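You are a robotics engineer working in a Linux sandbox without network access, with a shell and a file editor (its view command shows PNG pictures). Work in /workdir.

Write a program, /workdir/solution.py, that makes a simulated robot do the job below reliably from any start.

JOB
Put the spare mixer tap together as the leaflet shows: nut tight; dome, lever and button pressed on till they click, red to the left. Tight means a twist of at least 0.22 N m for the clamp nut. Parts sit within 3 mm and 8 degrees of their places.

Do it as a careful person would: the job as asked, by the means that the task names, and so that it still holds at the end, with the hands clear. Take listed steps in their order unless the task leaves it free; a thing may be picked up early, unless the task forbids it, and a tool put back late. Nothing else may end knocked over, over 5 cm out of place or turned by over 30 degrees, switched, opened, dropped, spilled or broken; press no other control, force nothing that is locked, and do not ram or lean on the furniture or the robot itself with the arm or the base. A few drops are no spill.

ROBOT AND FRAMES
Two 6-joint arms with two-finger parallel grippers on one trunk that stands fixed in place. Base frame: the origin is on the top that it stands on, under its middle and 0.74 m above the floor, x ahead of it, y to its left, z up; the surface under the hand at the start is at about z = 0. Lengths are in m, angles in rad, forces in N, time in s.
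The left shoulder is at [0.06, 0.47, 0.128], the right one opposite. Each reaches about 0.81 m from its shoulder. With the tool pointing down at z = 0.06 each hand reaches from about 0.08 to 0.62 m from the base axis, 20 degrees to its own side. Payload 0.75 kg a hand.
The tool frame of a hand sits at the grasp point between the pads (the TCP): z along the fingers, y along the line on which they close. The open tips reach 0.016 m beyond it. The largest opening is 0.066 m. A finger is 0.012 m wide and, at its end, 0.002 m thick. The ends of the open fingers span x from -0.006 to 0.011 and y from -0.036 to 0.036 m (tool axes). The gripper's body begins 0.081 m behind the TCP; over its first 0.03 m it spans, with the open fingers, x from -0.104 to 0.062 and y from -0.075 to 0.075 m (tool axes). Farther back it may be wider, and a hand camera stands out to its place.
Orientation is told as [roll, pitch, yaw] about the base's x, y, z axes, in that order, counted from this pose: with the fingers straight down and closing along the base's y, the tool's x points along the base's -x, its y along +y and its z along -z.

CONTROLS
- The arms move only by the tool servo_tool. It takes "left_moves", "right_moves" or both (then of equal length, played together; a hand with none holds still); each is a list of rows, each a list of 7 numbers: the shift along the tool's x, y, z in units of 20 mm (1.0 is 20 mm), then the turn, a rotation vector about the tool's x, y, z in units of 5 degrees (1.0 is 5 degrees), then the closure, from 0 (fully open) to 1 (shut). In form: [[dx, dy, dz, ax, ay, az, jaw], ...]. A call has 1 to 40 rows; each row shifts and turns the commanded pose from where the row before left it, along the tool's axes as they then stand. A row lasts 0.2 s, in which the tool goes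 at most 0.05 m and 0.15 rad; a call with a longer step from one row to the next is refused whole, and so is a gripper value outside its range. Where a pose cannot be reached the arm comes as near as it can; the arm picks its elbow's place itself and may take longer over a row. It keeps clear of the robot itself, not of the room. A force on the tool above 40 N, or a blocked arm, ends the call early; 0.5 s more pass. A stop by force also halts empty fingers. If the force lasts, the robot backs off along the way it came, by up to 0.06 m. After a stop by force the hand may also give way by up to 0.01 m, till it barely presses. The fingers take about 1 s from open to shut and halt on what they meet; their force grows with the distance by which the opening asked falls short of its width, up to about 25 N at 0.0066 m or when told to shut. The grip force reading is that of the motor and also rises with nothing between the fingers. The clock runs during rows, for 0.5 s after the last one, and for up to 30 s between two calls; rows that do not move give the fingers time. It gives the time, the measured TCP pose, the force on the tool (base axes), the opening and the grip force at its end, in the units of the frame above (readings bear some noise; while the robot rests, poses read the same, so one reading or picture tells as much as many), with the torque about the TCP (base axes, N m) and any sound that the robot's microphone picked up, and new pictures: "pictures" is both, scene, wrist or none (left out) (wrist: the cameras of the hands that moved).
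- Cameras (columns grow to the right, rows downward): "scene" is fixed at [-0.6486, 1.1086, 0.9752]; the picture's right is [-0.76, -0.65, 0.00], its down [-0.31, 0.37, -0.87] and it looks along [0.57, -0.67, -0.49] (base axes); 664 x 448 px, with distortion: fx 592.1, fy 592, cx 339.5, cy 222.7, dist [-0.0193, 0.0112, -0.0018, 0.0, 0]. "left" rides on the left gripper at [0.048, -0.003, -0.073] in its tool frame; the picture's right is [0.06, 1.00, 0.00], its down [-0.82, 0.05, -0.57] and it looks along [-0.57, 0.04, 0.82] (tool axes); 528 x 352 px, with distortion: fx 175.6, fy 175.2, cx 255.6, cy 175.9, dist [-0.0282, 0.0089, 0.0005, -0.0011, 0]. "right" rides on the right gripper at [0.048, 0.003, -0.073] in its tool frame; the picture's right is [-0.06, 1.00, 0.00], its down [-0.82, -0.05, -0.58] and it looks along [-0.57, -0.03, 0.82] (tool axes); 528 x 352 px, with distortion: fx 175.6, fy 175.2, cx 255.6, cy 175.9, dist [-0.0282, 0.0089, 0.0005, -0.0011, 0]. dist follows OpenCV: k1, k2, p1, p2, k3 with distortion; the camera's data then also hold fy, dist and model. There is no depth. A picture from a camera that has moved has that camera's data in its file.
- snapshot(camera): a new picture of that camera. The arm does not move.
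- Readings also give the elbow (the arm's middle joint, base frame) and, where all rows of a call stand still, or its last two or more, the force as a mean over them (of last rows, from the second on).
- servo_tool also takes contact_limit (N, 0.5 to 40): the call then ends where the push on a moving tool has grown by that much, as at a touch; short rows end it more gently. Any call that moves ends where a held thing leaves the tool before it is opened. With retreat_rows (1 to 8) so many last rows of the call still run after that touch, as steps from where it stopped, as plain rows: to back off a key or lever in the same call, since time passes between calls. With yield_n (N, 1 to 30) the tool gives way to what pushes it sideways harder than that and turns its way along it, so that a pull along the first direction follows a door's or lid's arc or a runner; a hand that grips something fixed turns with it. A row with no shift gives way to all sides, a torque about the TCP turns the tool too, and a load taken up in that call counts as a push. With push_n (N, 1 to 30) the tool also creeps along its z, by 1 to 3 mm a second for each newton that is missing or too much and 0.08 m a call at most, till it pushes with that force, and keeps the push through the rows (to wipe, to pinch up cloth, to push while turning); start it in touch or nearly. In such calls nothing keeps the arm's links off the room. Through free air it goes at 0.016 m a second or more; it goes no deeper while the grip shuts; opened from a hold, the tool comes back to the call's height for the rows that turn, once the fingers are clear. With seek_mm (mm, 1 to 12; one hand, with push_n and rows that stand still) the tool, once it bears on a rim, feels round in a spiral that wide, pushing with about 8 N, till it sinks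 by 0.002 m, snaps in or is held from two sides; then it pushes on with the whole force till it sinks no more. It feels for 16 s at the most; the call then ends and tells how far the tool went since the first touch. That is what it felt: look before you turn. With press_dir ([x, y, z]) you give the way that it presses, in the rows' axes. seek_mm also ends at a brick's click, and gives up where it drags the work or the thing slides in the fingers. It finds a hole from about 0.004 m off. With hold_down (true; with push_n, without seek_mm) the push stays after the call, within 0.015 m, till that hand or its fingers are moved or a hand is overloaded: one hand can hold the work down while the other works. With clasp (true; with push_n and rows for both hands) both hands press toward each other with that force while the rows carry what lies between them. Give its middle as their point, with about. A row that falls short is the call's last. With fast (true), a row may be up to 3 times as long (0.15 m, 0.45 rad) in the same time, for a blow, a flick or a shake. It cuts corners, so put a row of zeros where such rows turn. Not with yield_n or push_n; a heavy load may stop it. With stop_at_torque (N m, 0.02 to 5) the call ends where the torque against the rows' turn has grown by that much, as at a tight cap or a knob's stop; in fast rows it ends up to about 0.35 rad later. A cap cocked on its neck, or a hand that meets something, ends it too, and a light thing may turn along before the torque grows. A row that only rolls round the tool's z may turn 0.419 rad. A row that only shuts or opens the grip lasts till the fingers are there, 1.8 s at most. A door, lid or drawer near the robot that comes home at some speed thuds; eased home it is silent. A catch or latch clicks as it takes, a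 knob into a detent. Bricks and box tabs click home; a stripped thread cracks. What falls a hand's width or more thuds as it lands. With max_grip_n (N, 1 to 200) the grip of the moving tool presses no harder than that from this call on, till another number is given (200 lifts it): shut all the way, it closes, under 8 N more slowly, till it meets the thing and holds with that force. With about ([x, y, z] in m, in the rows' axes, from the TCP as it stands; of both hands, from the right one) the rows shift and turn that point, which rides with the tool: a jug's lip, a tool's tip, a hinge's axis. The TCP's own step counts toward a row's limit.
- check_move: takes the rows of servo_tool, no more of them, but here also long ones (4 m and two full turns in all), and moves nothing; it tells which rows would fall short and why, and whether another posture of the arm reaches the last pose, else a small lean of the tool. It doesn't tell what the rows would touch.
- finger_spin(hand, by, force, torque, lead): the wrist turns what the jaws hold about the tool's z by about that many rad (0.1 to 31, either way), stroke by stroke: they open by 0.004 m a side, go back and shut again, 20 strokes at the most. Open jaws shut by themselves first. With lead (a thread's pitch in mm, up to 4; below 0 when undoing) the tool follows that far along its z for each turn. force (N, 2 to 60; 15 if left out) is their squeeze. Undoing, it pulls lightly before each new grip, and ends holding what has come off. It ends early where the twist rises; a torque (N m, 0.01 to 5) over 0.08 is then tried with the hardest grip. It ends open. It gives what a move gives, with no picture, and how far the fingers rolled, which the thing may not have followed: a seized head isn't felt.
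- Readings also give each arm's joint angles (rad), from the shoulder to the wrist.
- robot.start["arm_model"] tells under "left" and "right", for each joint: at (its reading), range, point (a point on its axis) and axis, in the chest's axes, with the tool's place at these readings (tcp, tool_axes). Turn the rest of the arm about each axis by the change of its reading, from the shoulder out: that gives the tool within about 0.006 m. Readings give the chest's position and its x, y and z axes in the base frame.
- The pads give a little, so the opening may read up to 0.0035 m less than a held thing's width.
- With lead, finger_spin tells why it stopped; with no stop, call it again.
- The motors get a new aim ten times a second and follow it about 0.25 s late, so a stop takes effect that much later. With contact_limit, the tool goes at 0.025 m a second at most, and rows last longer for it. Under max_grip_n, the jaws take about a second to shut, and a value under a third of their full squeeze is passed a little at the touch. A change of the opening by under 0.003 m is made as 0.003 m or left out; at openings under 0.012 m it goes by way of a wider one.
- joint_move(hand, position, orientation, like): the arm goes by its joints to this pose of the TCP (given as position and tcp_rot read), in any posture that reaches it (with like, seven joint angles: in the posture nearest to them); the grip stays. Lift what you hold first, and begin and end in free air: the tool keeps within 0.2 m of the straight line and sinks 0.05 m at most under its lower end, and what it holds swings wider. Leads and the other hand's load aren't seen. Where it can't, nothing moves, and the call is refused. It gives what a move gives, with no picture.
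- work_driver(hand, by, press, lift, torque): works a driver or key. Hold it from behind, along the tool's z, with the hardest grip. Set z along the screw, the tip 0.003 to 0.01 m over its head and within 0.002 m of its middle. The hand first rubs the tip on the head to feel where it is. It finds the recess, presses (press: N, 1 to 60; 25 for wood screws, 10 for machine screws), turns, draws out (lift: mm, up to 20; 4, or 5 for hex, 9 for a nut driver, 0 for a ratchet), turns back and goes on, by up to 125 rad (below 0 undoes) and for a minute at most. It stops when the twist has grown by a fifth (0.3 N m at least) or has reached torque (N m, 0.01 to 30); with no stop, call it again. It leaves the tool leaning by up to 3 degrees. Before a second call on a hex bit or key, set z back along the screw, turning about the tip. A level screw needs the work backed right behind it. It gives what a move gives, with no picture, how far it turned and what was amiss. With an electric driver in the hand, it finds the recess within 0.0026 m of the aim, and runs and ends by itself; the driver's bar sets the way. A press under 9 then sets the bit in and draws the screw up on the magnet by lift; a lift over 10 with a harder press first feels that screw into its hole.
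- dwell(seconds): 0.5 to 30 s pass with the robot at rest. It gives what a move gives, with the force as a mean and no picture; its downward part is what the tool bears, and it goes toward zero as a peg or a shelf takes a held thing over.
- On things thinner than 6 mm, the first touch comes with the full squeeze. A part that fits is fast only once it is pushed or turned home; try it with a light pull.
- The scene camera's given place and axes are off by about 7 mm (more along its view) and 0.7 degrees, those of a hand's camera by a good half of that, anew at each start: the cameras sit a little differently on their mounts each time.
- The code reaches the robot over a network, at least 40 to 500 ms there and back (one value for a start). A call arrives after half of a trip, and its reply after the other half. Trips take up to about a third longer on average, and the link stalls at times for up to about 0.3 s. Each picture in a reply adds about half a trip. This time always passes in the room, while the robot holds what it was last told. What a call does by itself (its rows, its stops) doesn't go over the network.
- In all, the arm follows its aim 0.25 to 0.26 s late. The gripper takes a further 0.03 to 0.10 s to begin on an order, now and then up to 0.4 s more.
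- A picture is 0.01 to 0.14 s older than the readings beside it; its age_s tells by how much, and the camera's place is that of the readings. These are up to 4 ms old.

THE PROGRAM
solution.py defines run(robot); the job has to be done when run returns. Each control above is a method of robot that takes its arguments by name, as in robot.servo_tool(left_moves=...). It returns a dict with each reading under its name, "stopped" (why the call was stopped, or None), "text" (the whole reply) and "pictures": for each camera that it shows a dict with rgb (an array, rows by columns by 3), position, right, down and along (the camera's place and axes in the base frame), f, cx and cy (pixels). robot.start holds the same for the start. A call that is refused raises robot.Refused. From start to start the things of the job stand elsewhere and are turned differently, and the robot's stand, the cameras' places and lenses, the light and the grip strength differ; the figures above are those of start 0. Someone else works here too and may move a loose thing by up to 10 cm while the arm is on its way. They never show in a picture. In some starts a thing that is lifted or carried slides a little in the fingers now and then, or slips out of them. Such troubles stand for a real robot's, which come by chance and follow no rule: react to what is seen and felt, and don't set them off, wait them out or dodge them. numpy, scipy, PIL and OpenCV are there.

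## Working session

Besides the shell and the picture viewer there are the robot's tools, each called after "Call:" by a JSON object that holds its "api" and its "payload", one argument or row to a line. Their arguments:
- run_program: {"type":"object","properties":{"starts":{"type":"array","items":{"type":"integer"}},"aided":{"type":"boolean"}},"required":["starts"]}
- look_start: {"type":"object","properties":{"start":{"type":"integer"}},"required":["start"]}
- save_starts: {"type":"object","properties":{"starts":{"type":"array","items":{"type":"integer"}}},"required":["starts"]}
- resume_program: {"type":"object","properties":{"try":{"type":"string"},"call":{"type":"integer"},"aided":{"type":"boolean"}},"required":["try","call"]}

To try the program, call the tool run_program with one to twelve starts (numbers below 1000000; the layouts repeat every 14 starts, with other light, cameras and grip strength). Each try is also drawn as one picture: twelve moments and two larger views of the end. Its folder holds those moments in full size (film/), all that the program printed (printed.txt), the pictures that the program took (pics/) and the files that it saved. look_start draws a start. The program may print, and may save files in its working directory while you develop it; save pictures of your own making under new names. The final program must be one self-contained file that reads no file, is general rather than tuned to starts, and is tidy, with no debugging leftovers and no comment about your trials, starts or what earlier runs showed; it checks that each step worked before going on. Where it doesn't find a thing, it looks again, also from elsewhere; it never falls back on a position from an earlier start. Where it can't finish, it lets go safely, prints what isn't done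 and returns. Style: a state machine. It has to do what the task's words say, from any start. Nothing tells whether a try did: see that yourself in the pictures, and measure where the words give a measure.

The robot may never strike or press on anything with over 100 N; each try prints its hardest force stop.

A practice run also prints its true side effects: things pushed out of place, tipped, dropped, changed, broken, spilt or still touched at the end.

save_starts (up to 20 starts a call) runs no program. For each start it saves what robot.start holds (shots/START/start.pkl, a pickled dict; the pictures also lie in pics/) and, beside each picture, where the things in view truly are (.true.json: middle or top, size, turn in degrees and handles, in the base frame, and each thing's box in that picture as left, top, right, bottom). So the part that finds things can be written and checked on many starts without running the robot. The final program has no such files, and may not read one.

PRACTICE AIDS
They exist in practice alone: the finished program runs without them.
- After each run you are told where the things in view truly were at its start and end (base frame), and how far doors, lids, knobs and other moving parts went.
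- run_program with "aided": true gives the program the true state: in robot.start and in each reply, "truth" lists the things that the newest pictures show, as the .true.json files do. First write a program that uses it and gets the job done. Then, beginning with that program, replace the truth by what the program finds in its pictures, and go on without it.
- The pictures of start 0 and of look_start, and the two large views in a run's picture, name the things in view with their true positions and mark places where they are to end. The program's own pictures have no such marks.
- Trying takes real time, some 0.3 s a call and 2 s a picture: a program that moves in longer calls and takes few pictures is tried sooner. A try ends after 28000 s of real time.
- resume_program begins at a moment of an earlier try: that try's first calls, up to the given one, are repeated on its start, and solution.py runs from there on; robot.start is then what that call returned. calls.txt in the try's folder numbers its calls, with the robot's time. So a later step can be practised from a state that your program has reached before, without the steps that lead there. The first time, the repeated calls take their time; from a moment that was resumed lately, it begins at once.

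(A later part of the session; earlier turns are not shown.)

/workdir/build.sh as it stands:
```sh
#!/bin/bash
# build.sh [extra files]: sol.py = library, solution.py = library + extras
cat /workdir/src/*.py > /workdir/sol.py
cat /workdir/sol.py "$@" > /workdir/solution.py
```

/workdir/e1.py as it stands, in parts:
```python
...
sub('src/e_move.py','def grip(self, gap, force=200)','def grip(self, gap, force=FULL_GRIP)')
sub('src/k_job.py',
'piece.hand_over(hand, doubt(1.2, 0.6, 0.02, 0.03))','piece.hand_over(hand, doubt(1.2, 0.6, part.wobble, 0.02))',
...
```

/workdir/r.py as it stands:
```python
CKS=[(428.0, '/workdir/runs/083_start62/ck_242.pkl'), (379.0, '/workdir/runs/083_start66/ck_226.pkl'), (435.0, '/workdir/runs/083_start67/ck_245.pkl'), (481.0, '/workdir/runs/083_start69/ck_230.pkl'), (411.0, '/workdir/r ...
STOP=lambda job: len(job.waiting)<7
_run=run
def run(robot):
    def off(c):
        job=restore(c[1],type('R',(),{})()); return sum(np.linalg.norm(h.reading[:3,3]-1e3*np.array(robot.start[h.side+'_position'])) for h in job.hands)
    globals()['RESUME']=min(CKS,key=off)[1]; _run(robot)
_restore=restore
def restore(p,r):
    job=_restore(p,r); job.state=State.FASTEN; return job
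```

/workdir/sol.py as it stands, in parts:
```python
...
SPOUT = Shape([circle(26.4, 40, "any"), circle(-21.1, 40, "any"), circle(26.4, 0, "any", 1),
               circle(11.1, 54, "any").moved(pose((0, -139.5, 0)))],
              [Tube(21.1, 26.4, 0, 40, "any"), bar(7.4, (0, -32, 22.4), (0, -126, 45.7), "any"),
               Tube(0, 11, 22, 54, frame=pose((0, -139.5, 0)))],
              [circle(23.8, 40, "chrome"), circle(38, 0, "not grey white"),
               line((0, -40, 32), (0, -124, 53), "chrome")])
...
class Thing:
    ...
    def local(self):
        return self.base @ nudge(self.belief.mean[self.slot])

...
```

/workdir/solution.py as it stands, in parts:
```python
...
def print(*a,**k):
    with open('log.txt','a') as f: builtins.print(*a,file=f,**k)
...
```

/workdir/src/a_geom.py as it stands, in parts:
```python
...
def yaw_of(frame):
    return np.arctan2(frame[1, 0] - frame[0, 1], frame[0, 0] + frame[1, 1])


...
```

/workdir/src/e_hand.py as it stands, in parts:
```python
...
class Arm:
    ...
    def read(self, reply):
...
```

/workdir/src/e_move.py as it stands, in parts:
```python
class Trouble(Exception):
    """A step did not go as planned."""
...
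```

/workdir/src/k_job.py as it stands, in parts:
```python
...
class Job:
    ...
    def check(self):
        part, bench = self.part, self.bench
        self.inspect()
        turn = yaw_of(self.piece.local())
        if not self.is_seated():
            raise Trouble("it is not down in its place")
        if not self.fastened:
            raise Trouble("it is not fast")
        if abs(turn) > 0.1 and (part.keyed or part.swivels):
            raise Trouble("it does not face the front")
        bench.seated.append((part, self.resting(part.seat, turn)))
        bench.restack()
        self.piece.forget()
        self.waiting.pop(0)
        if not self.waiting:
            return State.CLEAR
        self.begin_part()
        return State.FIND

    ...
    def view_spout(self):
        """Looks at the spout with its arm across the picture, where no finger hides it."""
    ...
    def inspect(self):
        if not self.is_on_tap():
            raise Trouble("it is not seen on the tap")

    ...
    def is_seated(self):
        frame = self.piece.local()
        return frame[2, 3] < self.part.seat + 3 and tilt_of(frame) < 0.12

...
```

```bash
cd /workdir && python3 - <<'E'
p='src/k_job.py'; s=open(p).read()
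old="""        self.inspect()
        turn = yaw_of(self.piece.local())
        if not self.is_seated():
            raise Trouble("it is not down in its place")
        if not self.fastened:
            raise Trouble("it is not fast")
        if abs(turn)"""
new="""        self.inspect()
        if not self.is_seated():
            raise Trouble("it is not down in its place")
        if not self.fastened:
            raise Trouble("it is not fast")
        if part.shape is SPOUT:
            self.view_spout()
        turn = yaw_of(self.piece.local())
        if abs(turn)"""
assert old in s; open(p,'w').write(s.replace(old,new))
E
./build.sh dev.py x5.py r.py; cat src/a_geom.py | head -40; cat src/e_hand.py src/e_move.py
```

```text
"""Puts the spare mixer tap together.

The hand cameras follow the outlines of the parts.  One Kalman filter holds where the parts are and how far
each arm truly is from its readings, and all moves are planned in these true places.  A state machine takes
part after part through: find, pick, carry, set, fasten, check.  After a trouble it looks for the part again;
one that has fallen over is lifted as it lies and passed to the other hand, which takes it the right way up.

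Lengths are in mm and angles in rad; poses are 4 x 4 matrices.  In a part's own frame z is up, the origin
is the middle of its foot, and the front of the tap lies toward -y.
"""
from dataclasses import dataclass, field, replace
from enum import Enum, auto
from functools import cached_property

import cv2
import numpy as np
from scipy.spatial.transform import Rotation


# ---------------------------------------------------------------- geometry

UP = np.array([0.0, 0.0, 1.0])
FINGERS_DOWN = np.diag([-1.0, 1.0, -1.0])
TIPS = np.array([4.0, 0.0, 17.0])       # the point between the fingertips, in the tool's frame
PADS = np.array([3.0, 0.0, 16.5])       # and that between the ends of the pads


def rotation(vector):
    return cv2.Rodrigues(np.array(vector, float))[0]


def rotation_vector(matrix):
    return Rotation.from_matrix(matrix).as_rotvec()


def pose(position=(0, 0, 0), axes=np.eye(3)):
    result = np.eye(4)
    result[:3, :3], result[:3, 3] = axes, position
    return result

# ---------------------------------------------------------------- arms

JOINTS = [0, 1, 3, 4, 5, 6]
WIDEST, FULL_GRIP = 66.0, 200
LEANS = np.radians(np.arange(0, 41, 5))


class Chain:
    """An arm as its readings tell it."""

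    def __init__(self, start, side):
        model, chest = start["arm_model"][side], np.array(start["chest position"])
        self.rest = np.array(model["at"])[JOINTS]
        self.points = 1000 * (np.array(model["point"])[JOINTS] + chest)
        self.axes = unit(np.array(model["axis"])[JOINTS])
        tool = Rotation.from_matrix(np.transpose(model["tool_axes"])).as_matrix()
        self.tool = pose(1000 * (model["tcp"] + chest), tool)
        self.limits = np.array(model["range"])[JOINTS] + [0.12, -0.12]
        self.limits[2, 0] = 0.42

    def forward(self, joints):
        """The tool's pose, and a point on each joint's axis with that axis."""
        turn, shift, points, axes = np.eye(3), np.zeros(3), [], []
        for point, axis, angle in zip(self.points, self.axes, joints - self.rest):
            point, axis = turn @ point + shift, turn @ axis
            step = rotation(axis * angle)
            turn, shift = step @ turn, step @ (shift - point) + point
            points.append(point)
            axes.append(axis)
        return pose(shift, turn) @ self.tool, np.array(points), np.array(axes)

    def solve(self, goal, joints):
        """Joint angles near the given ones that bring the tool to the goal, or None."""
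        scale = np.array([1, 1, 1, 300, 300, 300])
        for _ in range(40):
            tool, points, axes = self.forward(joints)
            error = difference(goal, tool) * scale
            if np.abs(error).max() < 1e-3:
                return joints
            jacobian = np.vstack([np.cross(axes, tool[:3, 3] - points).T, 300 * axes.T])
            step = np.linalg.solve(jacobian.T @ jacobian + np.eye(6), jacobian.T @ error)
            joints = joints + step * min(1, 0.4 / np.abs(step).max())
        return None

    def loads(self, joints):
        """A rough measure, in N m, of the arm's weight on each joint."""
        tool, points, axes = self.forward(joints)
        middles = (points[1] + points[2]) / 2, (points[2] + points[4]) / 2, (points[4] + tool[:3, 3]) / 2
        return sum(0.0085 * (np.cross(UP, middle - points) * axes).sum(1) * (np.arange(6) <= last)
                   for middle, last in zip(middles, (1, 2, 5)))


class Arm:
    """Where a hand and its camera truly are."""

    WANDER = np.array([0.8, 0.8, 0.8, 0.004, 0.004, 0.004])

    def __init__(self, start, side, belief):
        self.side, self.belief = side, belief
        self.sign = 1 if side == "left" else -1
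        self.chain = Chain(start, side)
        self.offset, self.sag = belief.add([0.03] * 6), belief.add([0.012] * 6)
        self.stand, self.wander = belief.add(doubt(3, 3, 0.006, 0.006)), belief.add(self.WANDER)
        self.mounting = belief.add([4, 3, 4.5, 0.004, 0.004, 0.004])
        s = self.sign
        axes = np.transpose([(0.0599 * s, 0.9982, 0), (-0.8167, 0.0489 * s, -0.575), (-0.5739, 0.0346 * s, 0.8182)])
        self.drawn_mount = pose((47.6, -2.8 * s, -73.5), Rotation.from_matrix(axes).as_matrix())
        self.joints = self.chain.rest
        self.read(start)

    def read(self, reply):
        axes = Rotation.from_euler("xyz", reply[self.side + "_tcp_rot"]).as_matrix() @ FINGERS_DOWN
        self.reading = pose(1000 * np.array(reply[self.side + "_position"]), axes)
        self.opening = 1000 * reply[self.side + "_grip_width"]
        coarse = np.array(reply[self.side + "_joint angles"])[JOINTS]
        joints = self.chain.solve(self.reading, coarse)
        joints = coarse if joints is None else joints
        self.belief.fade(self.wander, np.exp(-np.linalg.norm(joints - self.joints) / 1.5 - 0.002), self.WANDER)
        self.joints, self.loads = joints, self.chain.loads(joints)

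    def bent(self, joints, loads):
        return joints + self.belief.mean[self.offset] + self.belief.mean[self.sag] * loads

    def footing(self):
        shoulder = pose(self.chain.points[1])
        return shoulder @ nudge(self.belief.mean[self.stand]) @ inverse(shoulder)

    def pose(self):
        tool = self.chain.forward(self.bent(self.joints, self.loads))[0]
        return self.footing() @ tool @ nudge(self.belief.mean[self.wander])

    def jacobian(self):
        _, points, axes = self.chain.forward(self.bent(self.joints, self.loads))
        result = np.zeros((6, Belief.SIZE))
        result[:, self.offset] = np.vstack([np.cross(points, axes).T, axes.T])
        result[:, self.sag] = result[:, self.offset] * self.loads
        result[:, self.stand] = twist_map(pose(self.chain.points[1]))
        result[:, self.wander] = twist_map(self.pose())
        return result

    def mount(self):
        error = self.belief.mean[self.mounting]
        return pose(self.drawn_mount[:3, 3] + error[:3], rotation(error[3:]) @ self.drawn_mount[:3, :3])

    def camera(self):
        return self.pose() @ self.mount()

    def camera_jacobian(self):
        result = self.jacobian()
        result[:, self.mounting] = twist_map(self.pose() @ pose(self.mount()[:3, 3]))
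        return result

    def joints_for(self, goal, joints):
        """The readings, near the given ones, at which the tool is truly at the goal; None if out of reach."""
        wanted = inverse(self.footing()) @ goal @ inverse(nudge(self.belief.mean[self.wander]))
        bent = self.chain.solve(wanted, joints)
        if bent is None:
            return None
        joints = bent
        for _ in range(3):
            joints = joints + bent - self.bent(joints, self.chain.loads(joints))
        inside = (joints > self.chain.limits[:, 0]) & (joints < self.chain.limits[:, 1])
        return joints if inside.all() else None

    def outward(self, point):
        """The heading from the shoulder to a point."""
        return np.arctan2(*(point - self.chain.points[1])[1::-1])

    def posture(self, goal):
        """As joints_for, from any posture."""
        outward = self.outward(goal[:3, 3])
        seed = np.array([-self.sign * outward, 0.1, 1.6, 0, 1.4, self.sign * wrap(tool_yaw(goal) - outward)])
        joints = self.chain.solve(goal, seed) if lean_of(goal) > 0.8 else None
        if joints is not None:      # of the wrist's two ways to a level pose, always the same one
            seed = wrap(joints + (joints[4] < 0) * np.array([0, 0, 0, np.pi, -2 * joints[4], np.pi]))
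        return self.joints_for(goal, seed)

    def reaches(self, *goals, bend=0.55):
        """Whether all these poses can be taken with this bend left in the elbow."""
        return all(joints is not None and joints[2] > bend for joints in map(self.posture, goals))

    def strain(self, *goals):
        """How far the wrist has to twist for these poses; infinite if one is out of reach or leaves it straight."""
        postures = [self.posture(goal) for goal in goals]
        if any(joints is None or joints[2] < 0.6 or joints[4] < 0.4 for joints in postures):
            return np.inf
        if np.ptp(postures, axis=0).max() > 1:
            return np.inf
        return np.abs(postures)[:, 3:].max()

    def stance(self, point, yaw=None):
        """The most upright pose in reach that has the fingertips at a point, or None."""
        yaw = self.outward(point) if yaw is None else yaw
        tools = (tips_at(point, tool_axes(yaw, lean)) for lean in LEANS)
        return next(filter(self.reaches, tools), None)


class Trouble(Exception):
    """A step did not go as planned."""


class Hand(Arm):
    """Moves an arm in true places, making up for the friction in its joints."""

    def __init__(self, robot, side, belief):
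        super().__init__(robot.start, side, belief)
        self.robot = robot
        self.command = self.reading     # where the last row left the commanded pose
        self.slack = self.joints        # the command under which the joints rest without strain
        self.gap = WIDEST               # the opening that is asked of the fingers
        self.clicks = 0

    def rows(self, frames):
        """The rows that lead the commanded pose from frame to frame, as an argument of a call."""
        steps = [difference(end, start).reshape(2, 3) @ start[:3, :3] for start, end in zip(frames, frames[1:])]
        rows = [np.r_[shift / 20, np.degrees(turn) / 5, 1 - self.gap / WIDEST].tolist() for shift, turn in steps]
        return {self.side + "_moves": rows}

    def send(self, commands, **options):
        """Plays commanded joint angles as rows.  Returns the last reply."""
        frames = [self.command]
        for command in commands:
            last = frames[-1]
            shift, turn = difference(self.chain.forward(command)[0], last).reshape(2, 3)
            count = int(max(np.linalg.norm(shift) / 45, np.linalg.norm(turn) / 0.14)) + 1
            frames += [pose(last[:3, 3] + share * shift, rotation(share * turn) @ last[:3, :3])
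                       for share in np.arange(1, count + 1) / count]
        for first in range(0, len(frames) - 1, 40):
            reply = self.robot.servo_tool(**self.rows(frames[first:first + 41]), **options)
            self.read(reply)
            self.command = frames[first:first + 41][-1]
            self.clicks += "snap" in str(reply.get("heard"))
            resting = self.joints + self.friction(self.joints)[0]
            if "now the measured" in reply["text"]:
                self.command, self.slack = self.reading, resting
            elif "out of reach" in reply["text"]:
                if np.linalg.norm(difference(self.command, self.chain.forward(resting)[0])[:3]) > 6:
                    self.command, self.slack = self.chain.forward(resting)[0], resting
                raise Trouble(f"the {self.side} arm cannot go there")
            if reply["stopped"]:
                break
        return reply

    def clears_body(self, *goals):
        """Whether the arm would keep off the robot's own body on its way through these poses."""
        stops = [self.joints] + [joints for joints in map(self.posture, goals) if joints is not None]
        way = [self.chain.forward(joints)[0]
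               for start, end in zip(stops, stops[1:]) for joints in np.linspace(start, end, 5)[1:]]
        return "robot's body" not in self.robot.check_move(**self.rows([self.command] + way))["text"]

    def shot(self):
        return Shot(self, self.send([self.slack], pictures="wrist")["pictures"][self.side])

    def grip(self, gap, force=FULL_GRIP):
        self.gap = min(gap, WIDEST)
        self.send([self.slack], max_grip_n=force)

    def path(self, start, end, pace):
        """Joint angles along a straight line, in steps of about pace that start and end gently."""
        first, last = self.chain.forward(start)[0][:3, 3], self.chain.forward(end)[0][:3, 3]
        count = int(1.3 * max(np.linalg.norm(last - first) / pace, np.abs(end - start).max() / 0.13)) + 1
        shares = np.arange(1, count + 1) / count
        path = []
        for share in (shares + 0.5 - 0.5 * np.cos(np.pi * shares)) / 2:
            between = start + share * (end - start)
            axes = self.chain.forward(between)[0][:3, :3]
            joints = self.chain.solve(pose(first + share * (last - first), axes), between)
            path.append(between if joints is None or joints[2] < 0.35 else joints)
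        return path

    def friction(self, joints):
        """The middle and half the width of the band in which a command leaves each joint at rest."""
        _, shoulder, elbow = self.chain.loads(joints)[:3]
        return (np.array([0, 11 - 2.35 * shoulder, 22 - 6.8 * elbow, 0, 0, 0]) / 1000,
                np.array([2.2, 7.5 + 1.6 * abs(shoulder), 7, 3.5, 3.5, 3.5]) / 1000)

    def move(self, *goals, pace=30.0, onward=False, **options):
        """Takes the tool through true poses to within a few mm.  Returns whether a force or a torque stopped it.

        An onward move keeps the strain that the last one left, and may meet something."""
        path = [self.joints]
        for goal in goals:
            joints = None if goal is None else self.posture(goal)
            if joints is None:
                raise Trouble(f"a place is out of the {self.side} hand's reach")
            path += self.path(path[-1], joints, pace)
        strain = onward * (self.slack - self.joints - self.friction(self.joints)[0])
        commands, ahead = [], np.zeros(6)
        for before, joints in zip(path, path[1:]):
            (middle, half), step = self.friction(joints), joints - before
            ahead = ahead + (np.sign(step) * half - ahead) * (1 - np.exp(-np.abs(step) / 0.003))
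            commands.append(joints + middle + strain + ahead)
        self.slack = path[-1] + middle + strain
        stopped = self.send(commands + [commands[-1], self.slack], **options)["stopped"]
        if stopped and (not onward or "left the tool" in stopped):
            raise Trouble(stopped)
        return bool(stopped)

    def is_at(self, goal, aside, leeway):
        error = difference(goal, self.pose())
        return np.hypot(error[0], error[1]) < aside and abs(error[2]) < leeway

    def home_in(self, goal, leeway, aside=1.1, tries=5):
        """Repeats short moves till the tool is within a leeway over or under a goal and aside from it, or presses."""
        for _ in range(tries):
            if self.move(goal, pace=4, onward=True):
                raise Trouble("the hand has met something")
            if self.is_at(goal, aside, leeway) or self.lead() > 10:
                break

    def lead(self):
        """How far the command lies below the tool.  Each mm of it presses with about 0.7 N."""
        return self.chain.forward(self.joints + self.friction(self.joints)[0])[0][2, 3] - self.command[2, 3]

    def sink(self, goal_at, height, end, lead, stride=4.0):
        """Goes down through goal_at(height) to the end, to a click, or till it presses with that lead.

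        Returns the height reached."""
        clicks, step = self.clicks, stride
        for _ in range(30):
            wanted = max(end, height - step)
            stopped = self.move(goal_at(wanted), pace=0.75 * stride, onward=True)
            height = wanted + self.pose()[2, 3] - goal_at(wanted)[2, 3]
            if stopped or self.clicks > clicks or self.lead() > lead or height < end + 1:
                break
            step = stride if height > wanted + 2 else 12
        return height
```

Call:
{"api": "resume_program", "payload": {
  "try": "083_start67",
  "call": 245,
  "aided": true
}}

```text
start 67: the program ran to its end; ended at 450 s after 7 calls; force stops 1, the hardest at 40 N; side effects: none; picture: runs/086_start67/film.png
truly, at the start (base frame, m): tap body middle [0.397, -0.018, 0.054], turned 70.0 degrees; base seal middle [0.262, 0.172, 0.014], turned -82.0 degrees; chrome plinth middle [0.251, -0.212, 0.009], turned -94.0 degrees; bearing ring middle [0.349, 0.184, 0.015], turned -82.0 degrees; swivel spout middle [0.369, 0.276, 0.033], turned -82.0 degrees; bearing ring middle [0.436, 0.196, 0.015], turned -82.0 degrees; tap cartridge middle [0.419, -0.311, 0.036], turned -94.0 degrees; clamp nut middle [0.339, -0.218, 0.012], turned -94.0 degrees; chrome dome middle [0.426, -0.223, 0.015], turned -94.0 degrees; tap lever middle [0.285, -0.302, 0.018], turned -94.0 degrees; index button middle [0.214, 0.25, 0.01], turned -9.0 degrees; yellow tray middle [0.336, -0.261, 0.006], turned -94.0 degrees; green tray middle [0.343, 0.228, 0.013], turned -82.0 degrees; tap leaflet middle [0.616, -0.016, 0.133], turned -89.0 degrees
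truly, at the end (base frame, m): tap body middle [0.397, -0.018, 0.054], turned 70.0 degrees; base seal middle [0.397, -0.017, 0.034], turned -105.0 degrees; chrome plinth middle [0.397, -0.018, 0.041], turned -99.0 degrees; bearing ring middle [0.349, 0.184, 0.015], turned -82.0 degrees; swivel spout middle [0.456, -0.04, 0.079], turned 70.0 degrees; bearing ring middle [0.397, -0.017, 0.049], turned -106.0 degrees; tap cartridge middle [0.419, -0.311, 0.036], turned -94.0 degrees; clamp nut middle [0.339, -0.218, 0.012], turned -94.0 degrees; chrome dome middle [0.426, -0.223, 0.015], turned -94.0 degrees; tap lever middle [0.285, -0.302, 0.018], turned -94.0 degrees; index button middle [0.214, 0.25, 0.01], turned -9.0 degrees; yellow tray middle [0.336, -0.261, 0.006], turned -94.0 degrees; tap leaflet middle [0.616, -0.016, 0.133], turned -89.0 degrees; green tray middle [0.343, 0.228, 0.013], turned -82.0 degrees; yellow tea towel middle [0.288, -0.587, 0.028], its own corners [[0.285, -0.63, 0.001], [0.256, -0.708, 0.001], [0.338, -0.592, 0.001], [0.334, -0.452, 0.001]], 19% lying open
```

Call:
{"api": "resume_program", "payload": {
  "try": "083_start69",
  "call": 230,
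  "aided": true
}}

```text
start 69: the program ran to its end; ended at 539 s after 23 calls; force stops 1, the hardest at 40 N; side effects: none; picture: runs/087_start69/film.png
truly, at the start (base frame, m): tap body middle [0.368, -0.023, 0.054], turned 148.0 degrees; base seal middle [0.258, 0.187, 0.014], turned -91.0 degrees; chrome plinth middle [0.244, -0.215, 0.009], turned -87.0 degrees; bearing ring middle [0.346, 0.186, 0.015], turned -91.0 degrees; swivel spout middle [0.379, 0.273, 0.033], turned -91.0 degrees; bearing ring middle [0.434, 0.184, 0.015], turned -91.0 degrees; tap cartridge middle [0.424, -0.293, 0.036], turned -87.0 degrees; clamp nut middle [0.332, -0.21, 0.012], turned -87.0 degrees; chrome dome middle [0.42, -0.205, 0.015], turned -87.0 degrees; tap lever middle [0.29, -0.3, 0.018], turned -87.0 degrees; index button middle [0.285, 0.348, 0.006], turned -179.0 degrees; yellow tray middle [0.335, -0.254, 0.006], turned -87.0 degrees; green tray middle [0.346, 0.23, 0.013], turned -91.0 degrees; tap leaflet middle [0.602, -0.079, 0.133], turned -90.0 degrees
truly, at the end (base frame, m): tap body middle [0.368, -0.023, 0.054], turned 148.0 degrees; base seal middle [0.368, -0.023, 0.034], turned -89.0 degrees; chrome plinth middle [0.368, -0.023, 0.041], turned -94.0 degrees; bearing ring middle [0.346, 0.186, 0.015], turned -91.0 degrees; swivel spout middle [0.402, 0.03, 0.079], turned 147.0 degrees; bearing ring middle [0.368, -0.023, 0.049], turned -106.0 degrees; tap cartridge middle [0.424, -0.293, 0.036], turned -87.0 degrees; clamp nut middle [0.332, -0.21, 0.012], turned -87.0 degrees; chrome dome middle [0.42, -0.205, 0.015], turned -87.0 degrees; tap lever middle [0.29, -0.3, 0.018], turned -87.0 degrees; index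 button middle [0.285, 0.348, 0.006], turned -179.0 degrees; tap leaflet middle [0.602, -0.079, 0.133], turned -90.0 degrees; green tray middle [0.346, 0.23, 0.013], turned -91.0 degrees; yellow tray middle [0.335, -0.254, 0.006], turned -87.0 degrees
```

```bash
cd /workdir && grep -E "spout_turn|==|grip" runs/086_start67/log.txt runs/087_start69/log.txt | cut -c1-100; ./build.sh && awk 'length>120' solution.py | wc -l && python3 -c "import solution; print('import ok')" && (python3 -m pyflakes solution.py || true) && wc solution.py && rm -rf bak/src_088 && cp -r src bak/src_088 && md5sum solution.py
```

```text
runs/086_start67/log.txt:245 t=435 == swivel spout FASTEN
runs/086_start67/log.txt:247 t=440     spout_turn 0.6
runs/086_start67/log.txt:247 t=440 == swivel spout CHECK
runs/086_start67/log.txt:250 t=446     spout_turn 0.0
runs/086_start67/log.txt:252 t=450     spout_turn 0.0
runs/086_start67/log.txt:252 t=450 == END waiting 6
runs/087_start69/log.txt:230 t=481 == swivel spout FASTEN
runs/087_start69/log.txt:232 t=485     spout_turn 0.0
runs/087_start69/log.txt:235 t=496     spout_turn -0.6
runs/087_start69/log.txt:237 t=500     spout_turn 0.0
runs/087_start69/log.txt:240 t=506 grip (0,) -> 52.699999999999996
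runs/087_start69/log.txt:242 t=509 grip (66.0,) -> 65.5
runs/087_start69/log.txt:246 t=518     spout_turn 0.6
runs/087_start69/log.txt:248 t=524     spout_turn 0.0
runs/087_start69/log.txt:248 t=524 == swivel spout CHECK
runs/087_start69/log.txt:251 t=532     spout_turn 0.6
runs/087_start69/log.txt:253 t=538     spout_turn 0.0
runs/087_start69/log.txt:253 t=538 == END waiting 6
0
import ok
  2258  12797 108326 solution.py
8d0e91dcd4ec44d94357cbe0c1e69fe7  solution.py
python3.13: No module named pyflakes
```

Call:
{"api": "run_program", "payload": {
  "starts": [73,74,75,76,77,78,79,80,81,82,83,84]
}}

```text
start 73: the program ran to its end; ended at 1111 s after 604 calls; force stops 2, the hardest at 43 N; side effects: none; picture: runs/088_start73/film.png
truly, at the start (base frame, m): tap body middle [0.282, 0.0, 0.054], turned -130.0 degrees; base seal middle [0.252, 0.191, 0.014], turned -90.0 degrees; chrome plinth middle [0.252, -0.221, 0.009], turned -90.0 degrees; bearing ring middle [0.34, 0.191, 0.015], turned -90.0 degrees; swivel spout middle [0.372, 0.279, 0.033], turned -90.0 degrees; bearing ring middle [0.428, 0.191, 0.015], turned -90.0 degrees; tap cartridge middle [0.427, -0.309, 0.036], turned -90.0 degrees; clamp nut middle [0.34, -0.221, 0.012], turned -90.0 degrees; chrome dome middle [0.428, -0.221, 0.015], turned -90.0 degrees; tap lever middle [0.292, -0.309, 0.018], turned -90.0 degrees; index button middle [0.271, 0.378, 0.006], turned 40.0 degrees; yellow tray middle [0.34, -0.265, 0.006], turned -90.0 degrees; green tray middle [0.34, 0.235, 0.013], turned -90.0 degrees; tap leaflet middle [0.606, -0.002, 0.133], turned -87.0 degrees
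truly, at the end (base frame, m): tap body middle [0.283, -0.001, 0.054], turned -129.0 degrees; base seal middle [0.283, -0.001, 0.034], turned -92.0 degrees; chrome plinth middle [0.283, -0.001, 0.041], turned -84.0 degrees; bearing ring middle [0.283, -0.001, 0.095], turned -107.0 degrees; swivel spout middle [0.235, 0.039, 0.079], turned -130.0 degrees; bearing ring middle [0.284, -0.001, 0.049], turned -124.0 degrees; chrome dome middle [0.283, -0.001, 0.111], turned -74.0 degrees; tap lever middle [0.257, 0.02, 0.137], turned -128.0 degrees; index button middle [0.283, 0.0, 0.151], turned -128.0 degrees; yellow tray middle [0.34, -0.265, 0.006], turned -90.0 degrees; green tray middle [0.338, 0.235, 0.013], turned -90.0 degrees; yellow tea towel middle [0.288, -0.587, 0.028], its own corners [[0.285, -0.63, 0.001], [0.256, -0.708, 0.001], [0.338, -0.592, 0.001], [0.334, -0.453, 0.001]], 19% lying open
chrome dome, pick: the chrome dome is not seen where it should be

start 74: the program ran to its end; ended at 413 s after 164 calls; force stops 0; side effects: none; picture: runs/088_start74/film.png
truly, at the start (base frame, m): tap body middle [0.314, -0.042, 0.054], turned -24.0 degrees; base seal middle [0.209, 0.193, 0.014], turned -89.0 degrees; chrome plinth middle [0.202, -0.221, 0.009], turned -90.0 degrees; bearing ring middle [0.297, 0.194, 0.015], turned -89.0 degrees; swivel spout middle [0.328, 0.283, 0.033], turned -89.0 degrees; bearing ring middle [0.385, 0.196, 0.015], turned -89.0 degrees; tap cartridge middle [0.377, -0.309, 0.036], turned -90.0 degrees; clamp nut middle [0.29, -0.221, 0.012], turned -90.0 degrees; chrome dome middle [0.378, -0.221, 0.015], turned -90.0 degrees; tap lever middle [0.242, -0.309, 0.018], turned -90.0 degrees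; index button middle [0.166, 0.35, 0.006], turned -124.0 degrees; yellow tray middle [0.29, -0.265, 0.006], turned -90.0 degrees; green tray middle [0.296, 0.238, 0.013], turned -89.0 degrees; tap leaflet middle [0.565, 0.019, 0.133], turned -90.0 degrees
truly, at the end (base frame, m): tap body middle [0.314, -0.042, 0.054], turned -24.0 degrees; base seal middle [0.302, -0.038, 0.096], turned -76.0 degrees; chrome plinth middle [0.202, -0.221, 0.009], turned -90.0 degrees; bearing ring middle [0.296, 0.194, 0.015], turned -89.0 degrees; swivel spout middle [0.328, 0.283, 0.033], turned -89.0 degrees; bearing ring middle [0.384, 0.196, 0.015], turned -89.0 degrees; tap cartridge middle [0.377, -0.309, 0.036], turned -90.0 degrees; clamp nut middle [0.29, -0.221, 0.012], turned -90.0 degrees; chrome dome middle [0.378, -0.221, 0.015], turned -90.0 degrees; tap lever middle [0.242, -0.309, 0.018], turned -90.0 degrees; yellow tray middle [0.29, -0.265, 0.006], turned -90.0 degrees; green tray middle [0.296, 0.238, 0.013], turned -89.0 degrees; yellow tea towel middle [0.238, -0.587, 0.028], its own corners [[0.235, -0.63, 0.001], [0.206, -0.708, 0.001], [0.288, -0.592, 0.001], [0.284, -0.453, 0.001]], 19% lying open
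base seal, set: it is not seen on the tap
base seal, find: the base seal is nowhere to be seen
base seal, find: the base seal is nowhere to be seen
Not done: base seal, chrome plinth, lower bearing ring, swivel spout, upper bearing ring, cartridge, clamp nut, chrome dome, lever, index button

start 75: the program ran to its end; ended at 913 s after 458 calls; force stops 1, the hardest at 40 N; side effects: mixer ring is still touched; picture: runs/088_start75/film.png
truly, at the start (base frame, m): tap body middle [0.294, -0.041, 0.054], turned 3.0 degrees; base seal middle [0.256, 0.189, 0.014], turned -88.0 degrees; chrome plinth middle [0.253, -0.223, 0.009], turned -87.0 degrees; bearing ring middle [0.344, 0.192, 0.015], turned -88.0 degrees; swivel spout middle [0.373, 0.281, 0.033], turned -88.0 degrees; bearing ring middle [0.432, 0.195, 0.015], turned -88.0 degrees; tap cartridge middle [0.432, -0.301, 0.036], turned -87.0 degrees; clamp nut middle [0.341, -0.218, 0.012], turned -87.0 degrees; chrome dome middle [0.429, -0.213, 0.015], turned -87.0 degrees; tap lever middle [0.298, -0.309, 0.018], turned -87.0 degrees; index button middle [0.217, 0.272, 0.01], turned 145.0 degrees; green tray middle [0.343, 0.236, 0.013], turned -88.0 degrees; yellow tray middle [0.343, -0.262, 0.006], turned -87.0 degrees; tap leaflet middle [0.603, -0.001, 0.133], turned -90.0 degrees
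truly, at the end (base frame, m): tap body middle [0.293, -0.039, 0.054], turned 3.0 degrees; base seal middle [0.294, -0.039, 0.034], turned -113.0 degrees; chrome plinth middle [0.293, -0.039, 0.041], turned -71.0 degrees; bearing ring middle [0.205, -0.275, 0.199], turned -146.0 degrees; swivel spout middle [0.297, -0.102, 0.079], turned 4.0 degrees; bearing ring middle [0.293, -0.039, 0.049], turned -128.0 degrees; tap cartridge middle [0.432, -0.301, 0.036], turned -87.0 degrees; clamp nut middle [0.341, -0.218, 0.012], turned -87.0 degrees; chrome dome middle [0.429, -0.213, 0.015], turned -87.0 degrees; tap lever middle [0.298, -0.309, 0.018], turned -87.0 degrees; index button middle [0.216, 0.272, 0.01], turned 145.0 degrees; yellow tray middle [0.343, -0.262, 0.006], turned -87.0 degrees; green tray middle [0.342, 0.236, 0.013], turned -88.0 degrees; yellow tea towel middle [0.288, -0.587, 0.028], its own corners [[0.285, -0.63, 0.001], [0.256, -0.708, 0.001], [0.338, -0.592, 0.001], [0.334, -0.452, 0.001]], 19% lying open
lower bearing ring, check: it is not seen on the tap
upper bearing ring, find: the upper bearing ring is nowhere to be seen
upper bearing ring, find: the upper bearing ring is nowhere to be seen
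upper bearing ring, find: the upper bearing ring is nowhere to be seen
Not done: upper bearing ring, cartridge, clamp nut, chrome dome, lever, index button

start 76: the program ran to its end; ended at 1104 s after 579 calls; force stops 0; side effects: none; picture: runs/088_start76/film.png
truly, at the start (base frame, m): tap body middle [0.284, -0.021, 0.054], turned 114.0 degrees; base seal middle [0.261, 0.187, 0.014], turned -88.0 degrees; chrome plinth middle [0.245, -0.236, 0.009], turned -88.0 degrees; bearing ring middle [0.349, 0.19, 0.015], turned -88.0 degrees; swivel spout middle [0.378, 0.279, 0.033], turned -88.0 degrees; bearing ring middle [0.437, 0.193, 0.015], turned -88.0 degrees; tap cartridge middle [0.423, -0.319, 0.036], turned -88.0 degrees; clamp nut middle [0.333, -0.234, 0.012], turned -88.0 degrees; chrome dome middle [0.421, -0.231, 0.015], turned -88.0 degrees; tap lever middle [0.289, -0.323, 0.018], turned -88.0 degrees; index button middle [0.276, 0.376, 0.006], turned -89.0 degrees; green tray middle [0.348, 0.234, 0.013], turned -88.0 degrees; yellow tray middle [0.335, -0.277, 0.006], turned -88.0 degrees; tap leaflet middle [0.61, -0.052, 0.133], turned -89.0 degrees
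truly, at the end (base frame, m): tap body middle [0.283, -0.022, 0.054], turned 115.0 degrees; base seal middle [0.283, -0.022, 0.034], turned -112.0 degrees; chrome plinth middle [0.283, -0.022, 0.041], turned -68.0 degrees; bearing ring middle [0.283, -0.022, 0.095], turned -108.0 degrees; swivel spout middle [0.341, 0.004, 0.079], turned 114.0 degrees; bearing ring middle [0.283, -0.022, 0.049], turned -129.0 degrees; chrome dome middle [0.283, -0.022, 0.111], turned -53.0 degrees; tap lever middle [0.313, -0.008, 0.137], turned 115.0 degrees; index button middle [0.284, -0.022, 0.151], turned 114.0 degrees; yellow tray middle [0.335, -0.277, 0.006], turned -88.0 degrees; green tray middle [0.348, 0.234, 0.013], turned -88.0 degrees; yellow tea towel middle [0.288, -0.587, 0.028], its own corners [[0.285, -0.63, 0.001], [0.256, -0.708, 0.001], [0.338, -0.592, 0.001], [0.334, -0.452, 0.001]], 19% lying open

start 77: the program ran to its end; ended at 1122 s after 630 calls; force stops 1, the hardest at 40 N; side effects: none; picture: runs/088_start77/film.png
truly, at the start (base frame, m): tap body middle [0.318, -0.013, 0.054], turned -67.0 degrees; base seal middle [0.254, 0.185, 0.014], turned -94.0 degrees; chrome plinth middle [0.242, -0.21, 0.009], turned -90.0 degrees; bearing ring middle [0.342, 0.18, 0.015], turned -94.0 degrees; swivel spout middle [0.38, 0.266, 0.033], turned -94.0 degrees; bearing ring middle [0.43, 0.175, 0.015], turned -94.0 degrees; tap cartridge middle [0.417, -0.298, 0.036], turned -90.0 degrees; clamp nut middle [0.33, -0.21, 0.012], turned -90.0 degrees; chrome dome middle [0.418, -0.21, 0.015], turned -90.0 degrees; tap lever middle [0.283, -0.298, 0.018], turned -90.0 degrees; index button middle [0.24, 0.274, 0.01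], turned -94.0 degrees; green tray middle [0.345, 0.224, 0.013], turned -94.0 degrees; yellow tray middle [0.331, -0.254, 0.006], turned -90.0 degrees; tap leaflet middle [0.61, 0.003, 0.133], turned -91.0 degrees
truly, at the end (base frame, m): tap body middle [0.322, -0.012, 0.054], turned -65.0 degrees; base seal middle [0.321, -0.012, 0.034], turned -88.0 degrees; chrome plinth middle [0.322, -0.012, 0.041], turned -88.0 degrees; bearing ring middle [0.322, -0.013, 0.094], turned -119.0 degrees; swivel spout middle [0.264, -0.039, 0.079], turned -65.0 degrees; bearing ring middle [0.322, -0.012, 0.049], turned -114.0 degrees; clamp nut middle [0.322, -0.012, 0.105], turned -135.0 degrees; chrome dome middle [0.322, -0.012, 0.111], turned -58.0 degrees; tap lever middle [0.292, -0.026, 0.137], turned -64.0 degrees; index button middle [0.321, -0.012, 0.151], turned -66.0 degrees; yellow tray middle [0.329, -0.254, 0.006], turned -90.0 degrees; green tray middle [0.344, 0.224, 0.013], turned -94.0 degrees; yellow tea towel middle [0.288, -0.587, 0.028], its own corners [[0.285, -0.63, 0.001], [0.256, -0.708, 0.001], [0.338, -0.592, 0.001], [0.334, -0.453, 0.001]], 19% lying open
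lever, carry: stopped in row 7 (right hand): the held thing left the tool; the commanded pose is now the measured one

start 78: the program ran to its end; ended at 1365 s after 666 calls; force stops 3, the hardest at 40 N; side effects: none; picture: runs/088_start78/film.png
truly, at the start (base frame, m): tap body middle [0.328, -0.013, 0.054], turned 28.0 degrees; base seal middle [0.26, 0.174, 0.014], turned -89.0 degrees; chrome plinth middle [0.24, -0.239, 0.009], turned -83.0 degrees; bearing ring middle [0.348, 0.176, 0.015], turned -89.0 degrees; swivel spout middle [0.378, 0.265, 0.033], turned -89.0 degrees; bearing ring middle [0.436, 0.178, 0.015], turned -89.0 degrees; tap cartridge middle [0.424, -0.304, 0.036], turned -83.0 degrees; clamp nut middle [0.327, -0.227, 0.012], turned -83.0 degrees; chrome dome middle [0.415, -0.216, 0.015], turned -83.0 degrees; tap lever middle [0.291, -0.321, 0.018], turned -83.0 degrees; index button middle [0.238, 0.262, 0.01], turned -89.0 degrees; green tray middle [0.347, 0.22, 0.013], turned -89.0 degrees; yellow tray middle [0.333, -0.271, 0.006], turned -83.0 degrees; tap leaflet middle [0.606, -0.04, 0.133], turned -91.0 degrees
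truly, at the end (base frame, m): tap body middle [0.328, -0.012, 0.054], turned 28.0 degrees; base seal middle [0.328, -0.012, 0.034], turned -90.0 degrees; chrome plinth middle [0.328, -0.012, 0.041], turned -66.0 degrees; bearing ring middle [0.328, -0.012, 0.049], turned -96.0 degrees; swivel spout middle [0.357, -0.068, 0.079], turned 28.0 degrees; bearing ring middle [0.328, -0.012, 0.095], turned -105.0 degrees; chrome dome middle [0.328, -0.012, 0.111], turned -54.0 degrees; tap lever middle [0.344, -0.041, 0.137], turned 29.0 degrees; index button middle [0.328, -0.012, 0.151], turned 28.0 degrees; yellow tray middle [0.333, -0.271, 0.006], turned -83.0 degrees; green tray middle [0.345, 0.221, 0.013], turned -89.0 degrees; yellow tea towel middle [0.288, -0.587, 0.028], its own corners [[0.285, -0.63, 0.001], [0.256, -0.708, 0.001], [0.338, -0.592, 0.001], [0.334, -0.452, 0.001]], 19% lying open
base seal, check: it is not down in its place
lever, pick: the lever is not seen where it should be

start 79: the program ran to its end; ended at 1072 s after 607 calls; force stops 1, the hardest at 40 N; side effects: none; picture: runs/088_start79/film.png
truly, at the start (base frame, m): tap body middle [0.345, -0.017, 0.054], turned -28.0 degrees; base seal middle [0.232, 0.184, 0.014], turned -94.0 degrees; chrome plinth middle [0.24, -0.233, 0.009], turned -85.0 degrees; bearing ring middle [0.32, 0.178, 0.015], turned -94.0 degrees; swivel spout middle [0.358, 0.264, 0.033], turned -94.0 degrees; bearing ring middle [0.408, 0.172, 0.015], turned -94.0 degrees; tap cartridge middle [0.421, -0.306, 0.036], turned -85.0 degrees; clamp nut middle [0.328, -0.226, 0.012], turned -85.0 degrees; chrome dome middle [0.415, -0.218, 0.015], turned -85.0 degrees; tap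 lever middle [0.288, -0.318, 0.018], turned -85.0 degrees; index button middle [0.259, 0.381, 0.006], turned 65.0 degrees; green tray middle [0.323, 0.222, 0.013], turned -94.0 degrees; yellow tray middle [0.331, -0.27, 0.006], turned -85.0 degrees; tap leaflet middle [0.607, -0.028, 0.133], turned -92.0 degrees
truly, at the end (base frame, m): tap body middle [0.345, -0.017, 0.054], turned -28.0 degrees; base seal middle [0.344, -0.017, 0.034], turned -89.0 degrees; chrome plinth middle [0.344, -0.017, 0.041], turned -90.0 degrees; bearing ring middle [0.345, -0.017, 0.094], turned -117.0 degrees; swivel spout middle [0.315, -0.073, 0.079], turned -28.0 degrees; bearing ring middle [0.345, -0.017, 0.049], turned -114.0 degrees; chrome dome middle [0.345, -0.017, 0.111], turned -56.0 degrees; tap lever middle [0.329, -0.046, 0.137], turned -27.0 degrees; index button middle [0.344, -0.017, 0.151], turned -29.0 degrees; yellow tray middle [0.331, -0.27, 0.006], turned -85.0 degrees; green tray middle [0.32, 0.223, 0.013], turned -94.0 degrees; yellow tea towel middle [0.288, -0.587, 0.028], its own corners [[0.285, -0.63, 0.001], [0.256, -0.708, 0.001], [0.338, -0.592, 0.001], [0.334, -0.452, 0.001]], 19% lying open

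start 80: the program ran to its end; ended at 1133 s after 605 calls; force stops 1, the hardest at 40 N; side effects: none; picture: runs/088_start80/film.png
truly, at the start (base frame, m): tap body middle [0.331, -0.007, 0.054], turned 109.0 degrees; base seal middle [0.252, 0.191, 0.014], turned -90.0 degrees; chrome plinth middle [0.249, -0.229, 0.009], turned -84.0 degrees; bearing ring middle [0.34, 0.191, 0.015], turned -90.0 degrees; swivel spout middle [0.372, 0.279, 0.033], turned -90.0 degrees; bearing ring middle [0.428, 0.191, 0.015], turned -90.0 degrees; tap cartridge middle [0.432, -0.299, 0.036], turned -84.0 degrees; clamp nut middle [0.337, -0.22, 0.012], turned -84.0 degrees; chrome dome middle [0.424, -0.211, 0.015], turned -84.0 degrees; tap lever middle [0.298, -0.313, 0.018], turned -84.0 degrees; index button middle [0.217, 0.363, 0.006], turned -86.0 degrees; green tray middle [0.34, 0.235, 0.013], turned -90.0 degrees; yellow tray middle [0.341, -0.264, 0.006], turned -84.0 degrees; tap leaflet middle [0.615, -0.015, 0.133], turned -90.0 degrees
truly, at the end (base frame, m): tap body middle [0.331, -0.008, 0.054], turned 109.0 degrees; base seal middle [0.331, -0.008, 0.034], turned -111.0 degrees; chrome plinth middle [0.331, -0.008, 0.041], turned -67.0 degrees; bearing ring middle [0.33, -0.007, 0.094], turned -97.0 degrees; swivel spout middle [0.39, 0.013, 0.079], turned 109.0 degrees; bearing ring middle [0.331, -0.007, 0.049], turned -120.0 degrees; chrome dome middle [0.331, -0.008, 0.111], turned -53.0 degrees; tap lever middle [0.361, 0.004, 0.137], turned 110.0 degrees; index button middle [0.331, -0.007, 0.151], turned 103.0 degrees; yellow tray middle [0.341, -0.264, 0.006], turned -84.0 degrees; green tray middle [0.34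, 0.235, 0.013], turned -90.0 degrees; yellow tea towel middle [0.288, -0.587, 0.028], its own corners [[0.285, -0.63, 0.001], [0.256, -0.708, 0.001], [0.338, -0.592, 0.001], [0.334, -0.452, 0.001]], 19% lying open
chrome plinth, pick: the chrome plinth is not seen where it should be

start 81: the program ran to its end; ended at 1313 s after 647 calls; force stops 0; side effects: none; picture: runs/088_start81/film.png
truly, at the start (base frame, m): tap body middle [0.397, -0.018, 0.054], turned 70.0 degrees; base seal middle [0.262, 0.172, 0.014], turned -82.0 degrees; chrome plinth middle [0.251, -0.212, 0.009], turned -94.0 degrees; bearing ring middle [0.349, 0.184, 0.015], turned -82.0 degrees; swivel spout middle [0.369, 0.276, 0.033], turned -82.0 degrees; bearing ring middle [0.436, 0.196, 0.015], turned -82.0 degrees; tap cartridge middle [0.419, -0.311, 0.036], turned -94.0 degrees; clamp nut middle [0.339, -0.218, 0.012], turned -94.0 degrees; chrome dome middle [0.426, -0.223, 0.015], turned -94.0 degrees; tap lever middle [0.285, -0.302, 0.018], turned -94.0 degrees; index button middle [0.214, 0.25, 0.01], turned -9.0 degrees; yellow tray middle [0.336, -0.261, 0.006], turned -94.0 degrees; green tray middle [0.343, 0.228, 0.013], turned -82.0 degrees; tap leaflet middle [0.616, -0.016, 0.133], turned -89.0 degrees
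truly, at the end (base frame, m): tap body middle [0.394, -0.019, 0.054], turned 72.0 degrees; base seal middle [0.394, -0.019, 0.034], turned -82.0 degrees; chrome plinth middle [0.394, -0.019, 0.041], turned -97.0 degrees; bearing ring middle [0.394, -0.019, 0.095], turned -90.0 degrees; swivel spout middle [0.454, -0.039, 0.079], turned 72.0 degrees; bearing ring middle [0.393, -0.019, 0.049], turned -106.0 degrees; clamp nut middle [0.394, -0.019, 0.105], turned -126.0 degrees; chrome dome middle [0.394, -0.019, 0.111], turned -70.0 degrees; tap lever middle [0.425, -0.029, 0.137], turned 72.0 degrees; index button middle [0.394, -0.019, 0.151], turned 70.0 degrees; yellow tray middle [0.336, -0.261, 0.006], turned -94.0 degrees; green tray middle [0.341, 0.228, 0.013], turned -82.0 degrees; yellow tea towel middle [0.288, -0.587, 0.028], its own corners [[0.285, -0.63, 0.001], [0.256, -0.708, 0.001], [0.338, -0.592, 0.001], [0.334, -0.452, 0.001]], 19% lying open

start 82: the program ran to its end; ended at 1148 s after 632 calls; force stops 2, the hardest at 44 N; side effects: none; picture: runs/088_start82/film.png
truly, at the start (base frame, m): tap body middle [0.331, 0.006, 0.054], turned 74.0 degrees; base seal middle [0.252, 0.191, 0.014], turned -90.0 degrees; chrome plinth middle [0.257, -0.203, 0.009], turned -96.0 degrees; bearing ring middle [0.34, 0.191, 0.015], turned -90.0 degrees; swivel spout middle [0.372, 0.279, 0.033], turned -90.0 degrees; bearing ring middle [0.428, 0.191, 0.015], turned -90.0 degrees; tap cartridge middle [0.422, -0.307, 0.036], turned -96.0 degrees; clamp nut middle [0.345, -0.211, 0.012], turned -96.0 degrees; chrome dome middle [0.432, -0.22, 0.015], turned -96.0 degrees; tap lever middle [0.289, -0.294, 0.018],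 turned -96.0 degrees; index button middle [0.25, 0.309, 0.01], turned 174.0 degrees; yellow tray middle [0.34, -0.255, 0.006], turned -96.0 degrees; green tray middle [0.34, 0.235, 0.013], turned -90.0 degrees; tap leaflet middle [0.615, -0.015, 0.133], turned -90.0 degrees
truly, at the end (base frame, m): tap body middle [0.329, 0.006, 0.054], turned 74.0 degrees; base seal middle [0.329, 0.006, 0.034], turned -91.0 degrees; chrome plinth middle [0.329, 0.007, 0.041], turned -92.0 degrees; bearing ring middle [0.329, 0.006, 0.049], turned -99.0 degrees; swivel spout middle [0.39, -0.012, 0.079], turned 73.0 degrees; bearing ring middle [0.329, 0.006, 0.094], turned -105.0 degrees; clamp nut middle [0.329, 0.006, 0.105], turned -112.0 degrees; chrome dome middle [0.329, 0.006, 0.111], turned -63.0 degrees; tap lever middle [0.361, -0.002, 0.137], turned 74.0 degrees; index button middle [0.329, 0.007, 0.151], turned 73.0 degrees; yellow tray middle [0.34, -0.255, 0.006], turned -96.0 degrees; green tray middle [0.339, 0.235, 0.013], turned -90.0 degrees; yellow tea towel middle [0.288, -0.587, 0.028], its own corners [[0.285, -0.63, 0.001], [0.256, -0.708, 0.001], [0.338, -0.592, 0.001], [0.334, -0.452, 0.001]], 19% lying open
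chrome plinth, check: it is not down in its place
lower bearing ring, set: stopped in row 8 (left hand): the held thing left the tool; the commanded pose is now the measured one

start 83: the program ran to its end; ended at 1216 s after 668 calls; force stops 1, the hardest at 40 N; side effects: none; picture: runs/088_start83/film.png
truly, at the start (base frame, m): tap body middle [0.368, -0.023, 0.054], turned 148.0 degrees; base seal middle [0.257, 0.187, 0.014], turned -91.0 degrees; chrome plinth middle [0.245, -0.215, 0.009], turned -87.0 degrees; bearing ring middle [0.345, 0.186, 0.015], turned -91.0 degrees; swivel spout middle [0.379, 0.273, 0.033], turned -91.0 degrees; bearing ring middle [0.433, 0.185, 0.015], turned -91.0 degrees; tap cartridge middle [0.424, -0.293, 0.036], turned -87.0 degrees; clamp nut middle [0.332, -0.21, 0.012], turned -87.0 degrees; chrome dome middle [0.42, -0.205, 0.015], turned -87.0 degrees; tap lever middle [0.29, -0.3, 0.018], turned -87.0 degrees; index button middle [0.285, 0.348, 0.006], turned -179.0 degrees; yellow tray middle [0.335, -0.254, 0.006], turned -87.0 degrees; green tray middle [0.346, 0.23, 0.013], turned -91.0 degrees; tap leaflet middle [0.602, -0.079, 0.133], turned -90.0 degrees
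truly, at the end (base frame, m): tap body middle [0.368, -0.024, 0.054], turned 148.0 degrees; base seal middle [0.368, -0.023, 0.034], turned 102.0 degrees; chrome plinth middle [0.367, -0.024, 0.041], turned -92.0 degrees; bearing ring middle [0.367, -0.024, 0.095], turned -108.0 degrees; swivel spout middle [0.402, 0.029, 0.079], turned 147.0 degrees; bearing ring middle [0.368, -0.024, 0.049], turned -105.0 degrees; chrome dome middle [0.368, -0.024, 0.111], turned -60.0 degrees; tap lever middle [0.386, 0.004, 0.137], turned 147.0 degrees; index button middle [0.368, -0.023, 0.151], turned 147.0 degrees; yellow tray middle [0.335, -0.254, 0.006], turned -87.0 degrees; green tray middle [0.345, 0.23, 0.013], turned -91.0 degrees; yellow tea towel middle [0.288, -0.587, 0.028], its own corners [[0.285, -0.63, 0.001], [0.256, -0.708, 0.001], [0.338, -0.592, 0.001], [0.334, -0.452, 0.001]], 19% lying open; tap leaflet middle [0.602, -0.079, 0.133], turned -90.0 degrees
base seal, carry: stopped in row 20 (left hand): the held thing left the tool; the commanded pose is now the measured one
base seal, check: it is not down in its place
clamp nut, pick: the clamp nut is not seen where it should be

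start 84: the program ran to its end; ended at 1323 s after 673 calls; force stops 2, the hardest at 40 N; side effects: none; picture: runs/088_start84/film.png
truly, at the start (base frame, m): tap body middle [0.352, -0.004, 0.054], turned -153.0 degrees; base seal middle [0.241, 0.176, 0.014], turned -89.0 degrees; chrome plinth middle [0.249, -0.229, 0.009], turned -91.0 degrees; bearing ring middle [0.329, 0.177, 0.015], turned -89.0 degrees; swivel spout middle [0.36, 0.266, 0.033], turned -89.0 degrees; bearing ring middle [0.417, 0.179, 0.015], turned -89.0 degrees; tap cartridge middle [0.422, -0.32, 0.036], turned -91.0 degrees; clamp nut middle [0.337, -0.23, 0.012], turned -91.0 degrees; chrome dome middle [0.425, -0.232, 0.015], turned -91.0 degrees; tap lever middle [0.288, -0.318, 0.018], turned -91.0 degrees; index button middle [0.2, 0.373, 0.006], turned -87.0 degrees; green tray middle [0.328, 0.221, 0.013], turned -89.0 degrees; yellow tray middle [0.336, -0.274, 0.006], turned -91.0 degrees; tap leaflet middle [0.607, 0.014, 0.133], turned -90.0 degrees
truly, at the end (base frame, m): tap body middle [0.352, -0.007, 0.054], turned -154.0 degrees; base seal middle [0.352, -0.007, 0.034], turned -108.0 degrees; chrome plinth middle [0.351, -0.008, 0.041], turned -93.0 degrees; bearing ring middle [0.352, -0.008, 0.095], turned -111.0 degrees; swivel spout middle [0.324, 0.05, 0.079], turned -154.0 degrees; bearing ring middle [0.351, -0.008, 0.049], turned -123.0 degrees; chrome dome middle [0.352, -0.007, 0.111], turned -56.0 degrees; tap lever middle [0.337, 0.022, 0.137], turned -152.0 degrees; index button middle [0.352, -0.007, 0.151], turned -156.0 degrees; yellow tray middle [0.336, -0.274, 0.006], turned -91.0 degrees; green tray middle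 [0.328, 0.221, 0.013], turned -89.0 degrees; yellow tea towel middle [0.288, -0.587, 0.028], its own corners [[0.285, -0.63, 0.001], [0.256, -0.708, 0.001], [0.338, -0.592, 0.001], [0.334, -0.453, 0.001]], 19% lying open
upper bearing ring, check: it is not down in its place
```

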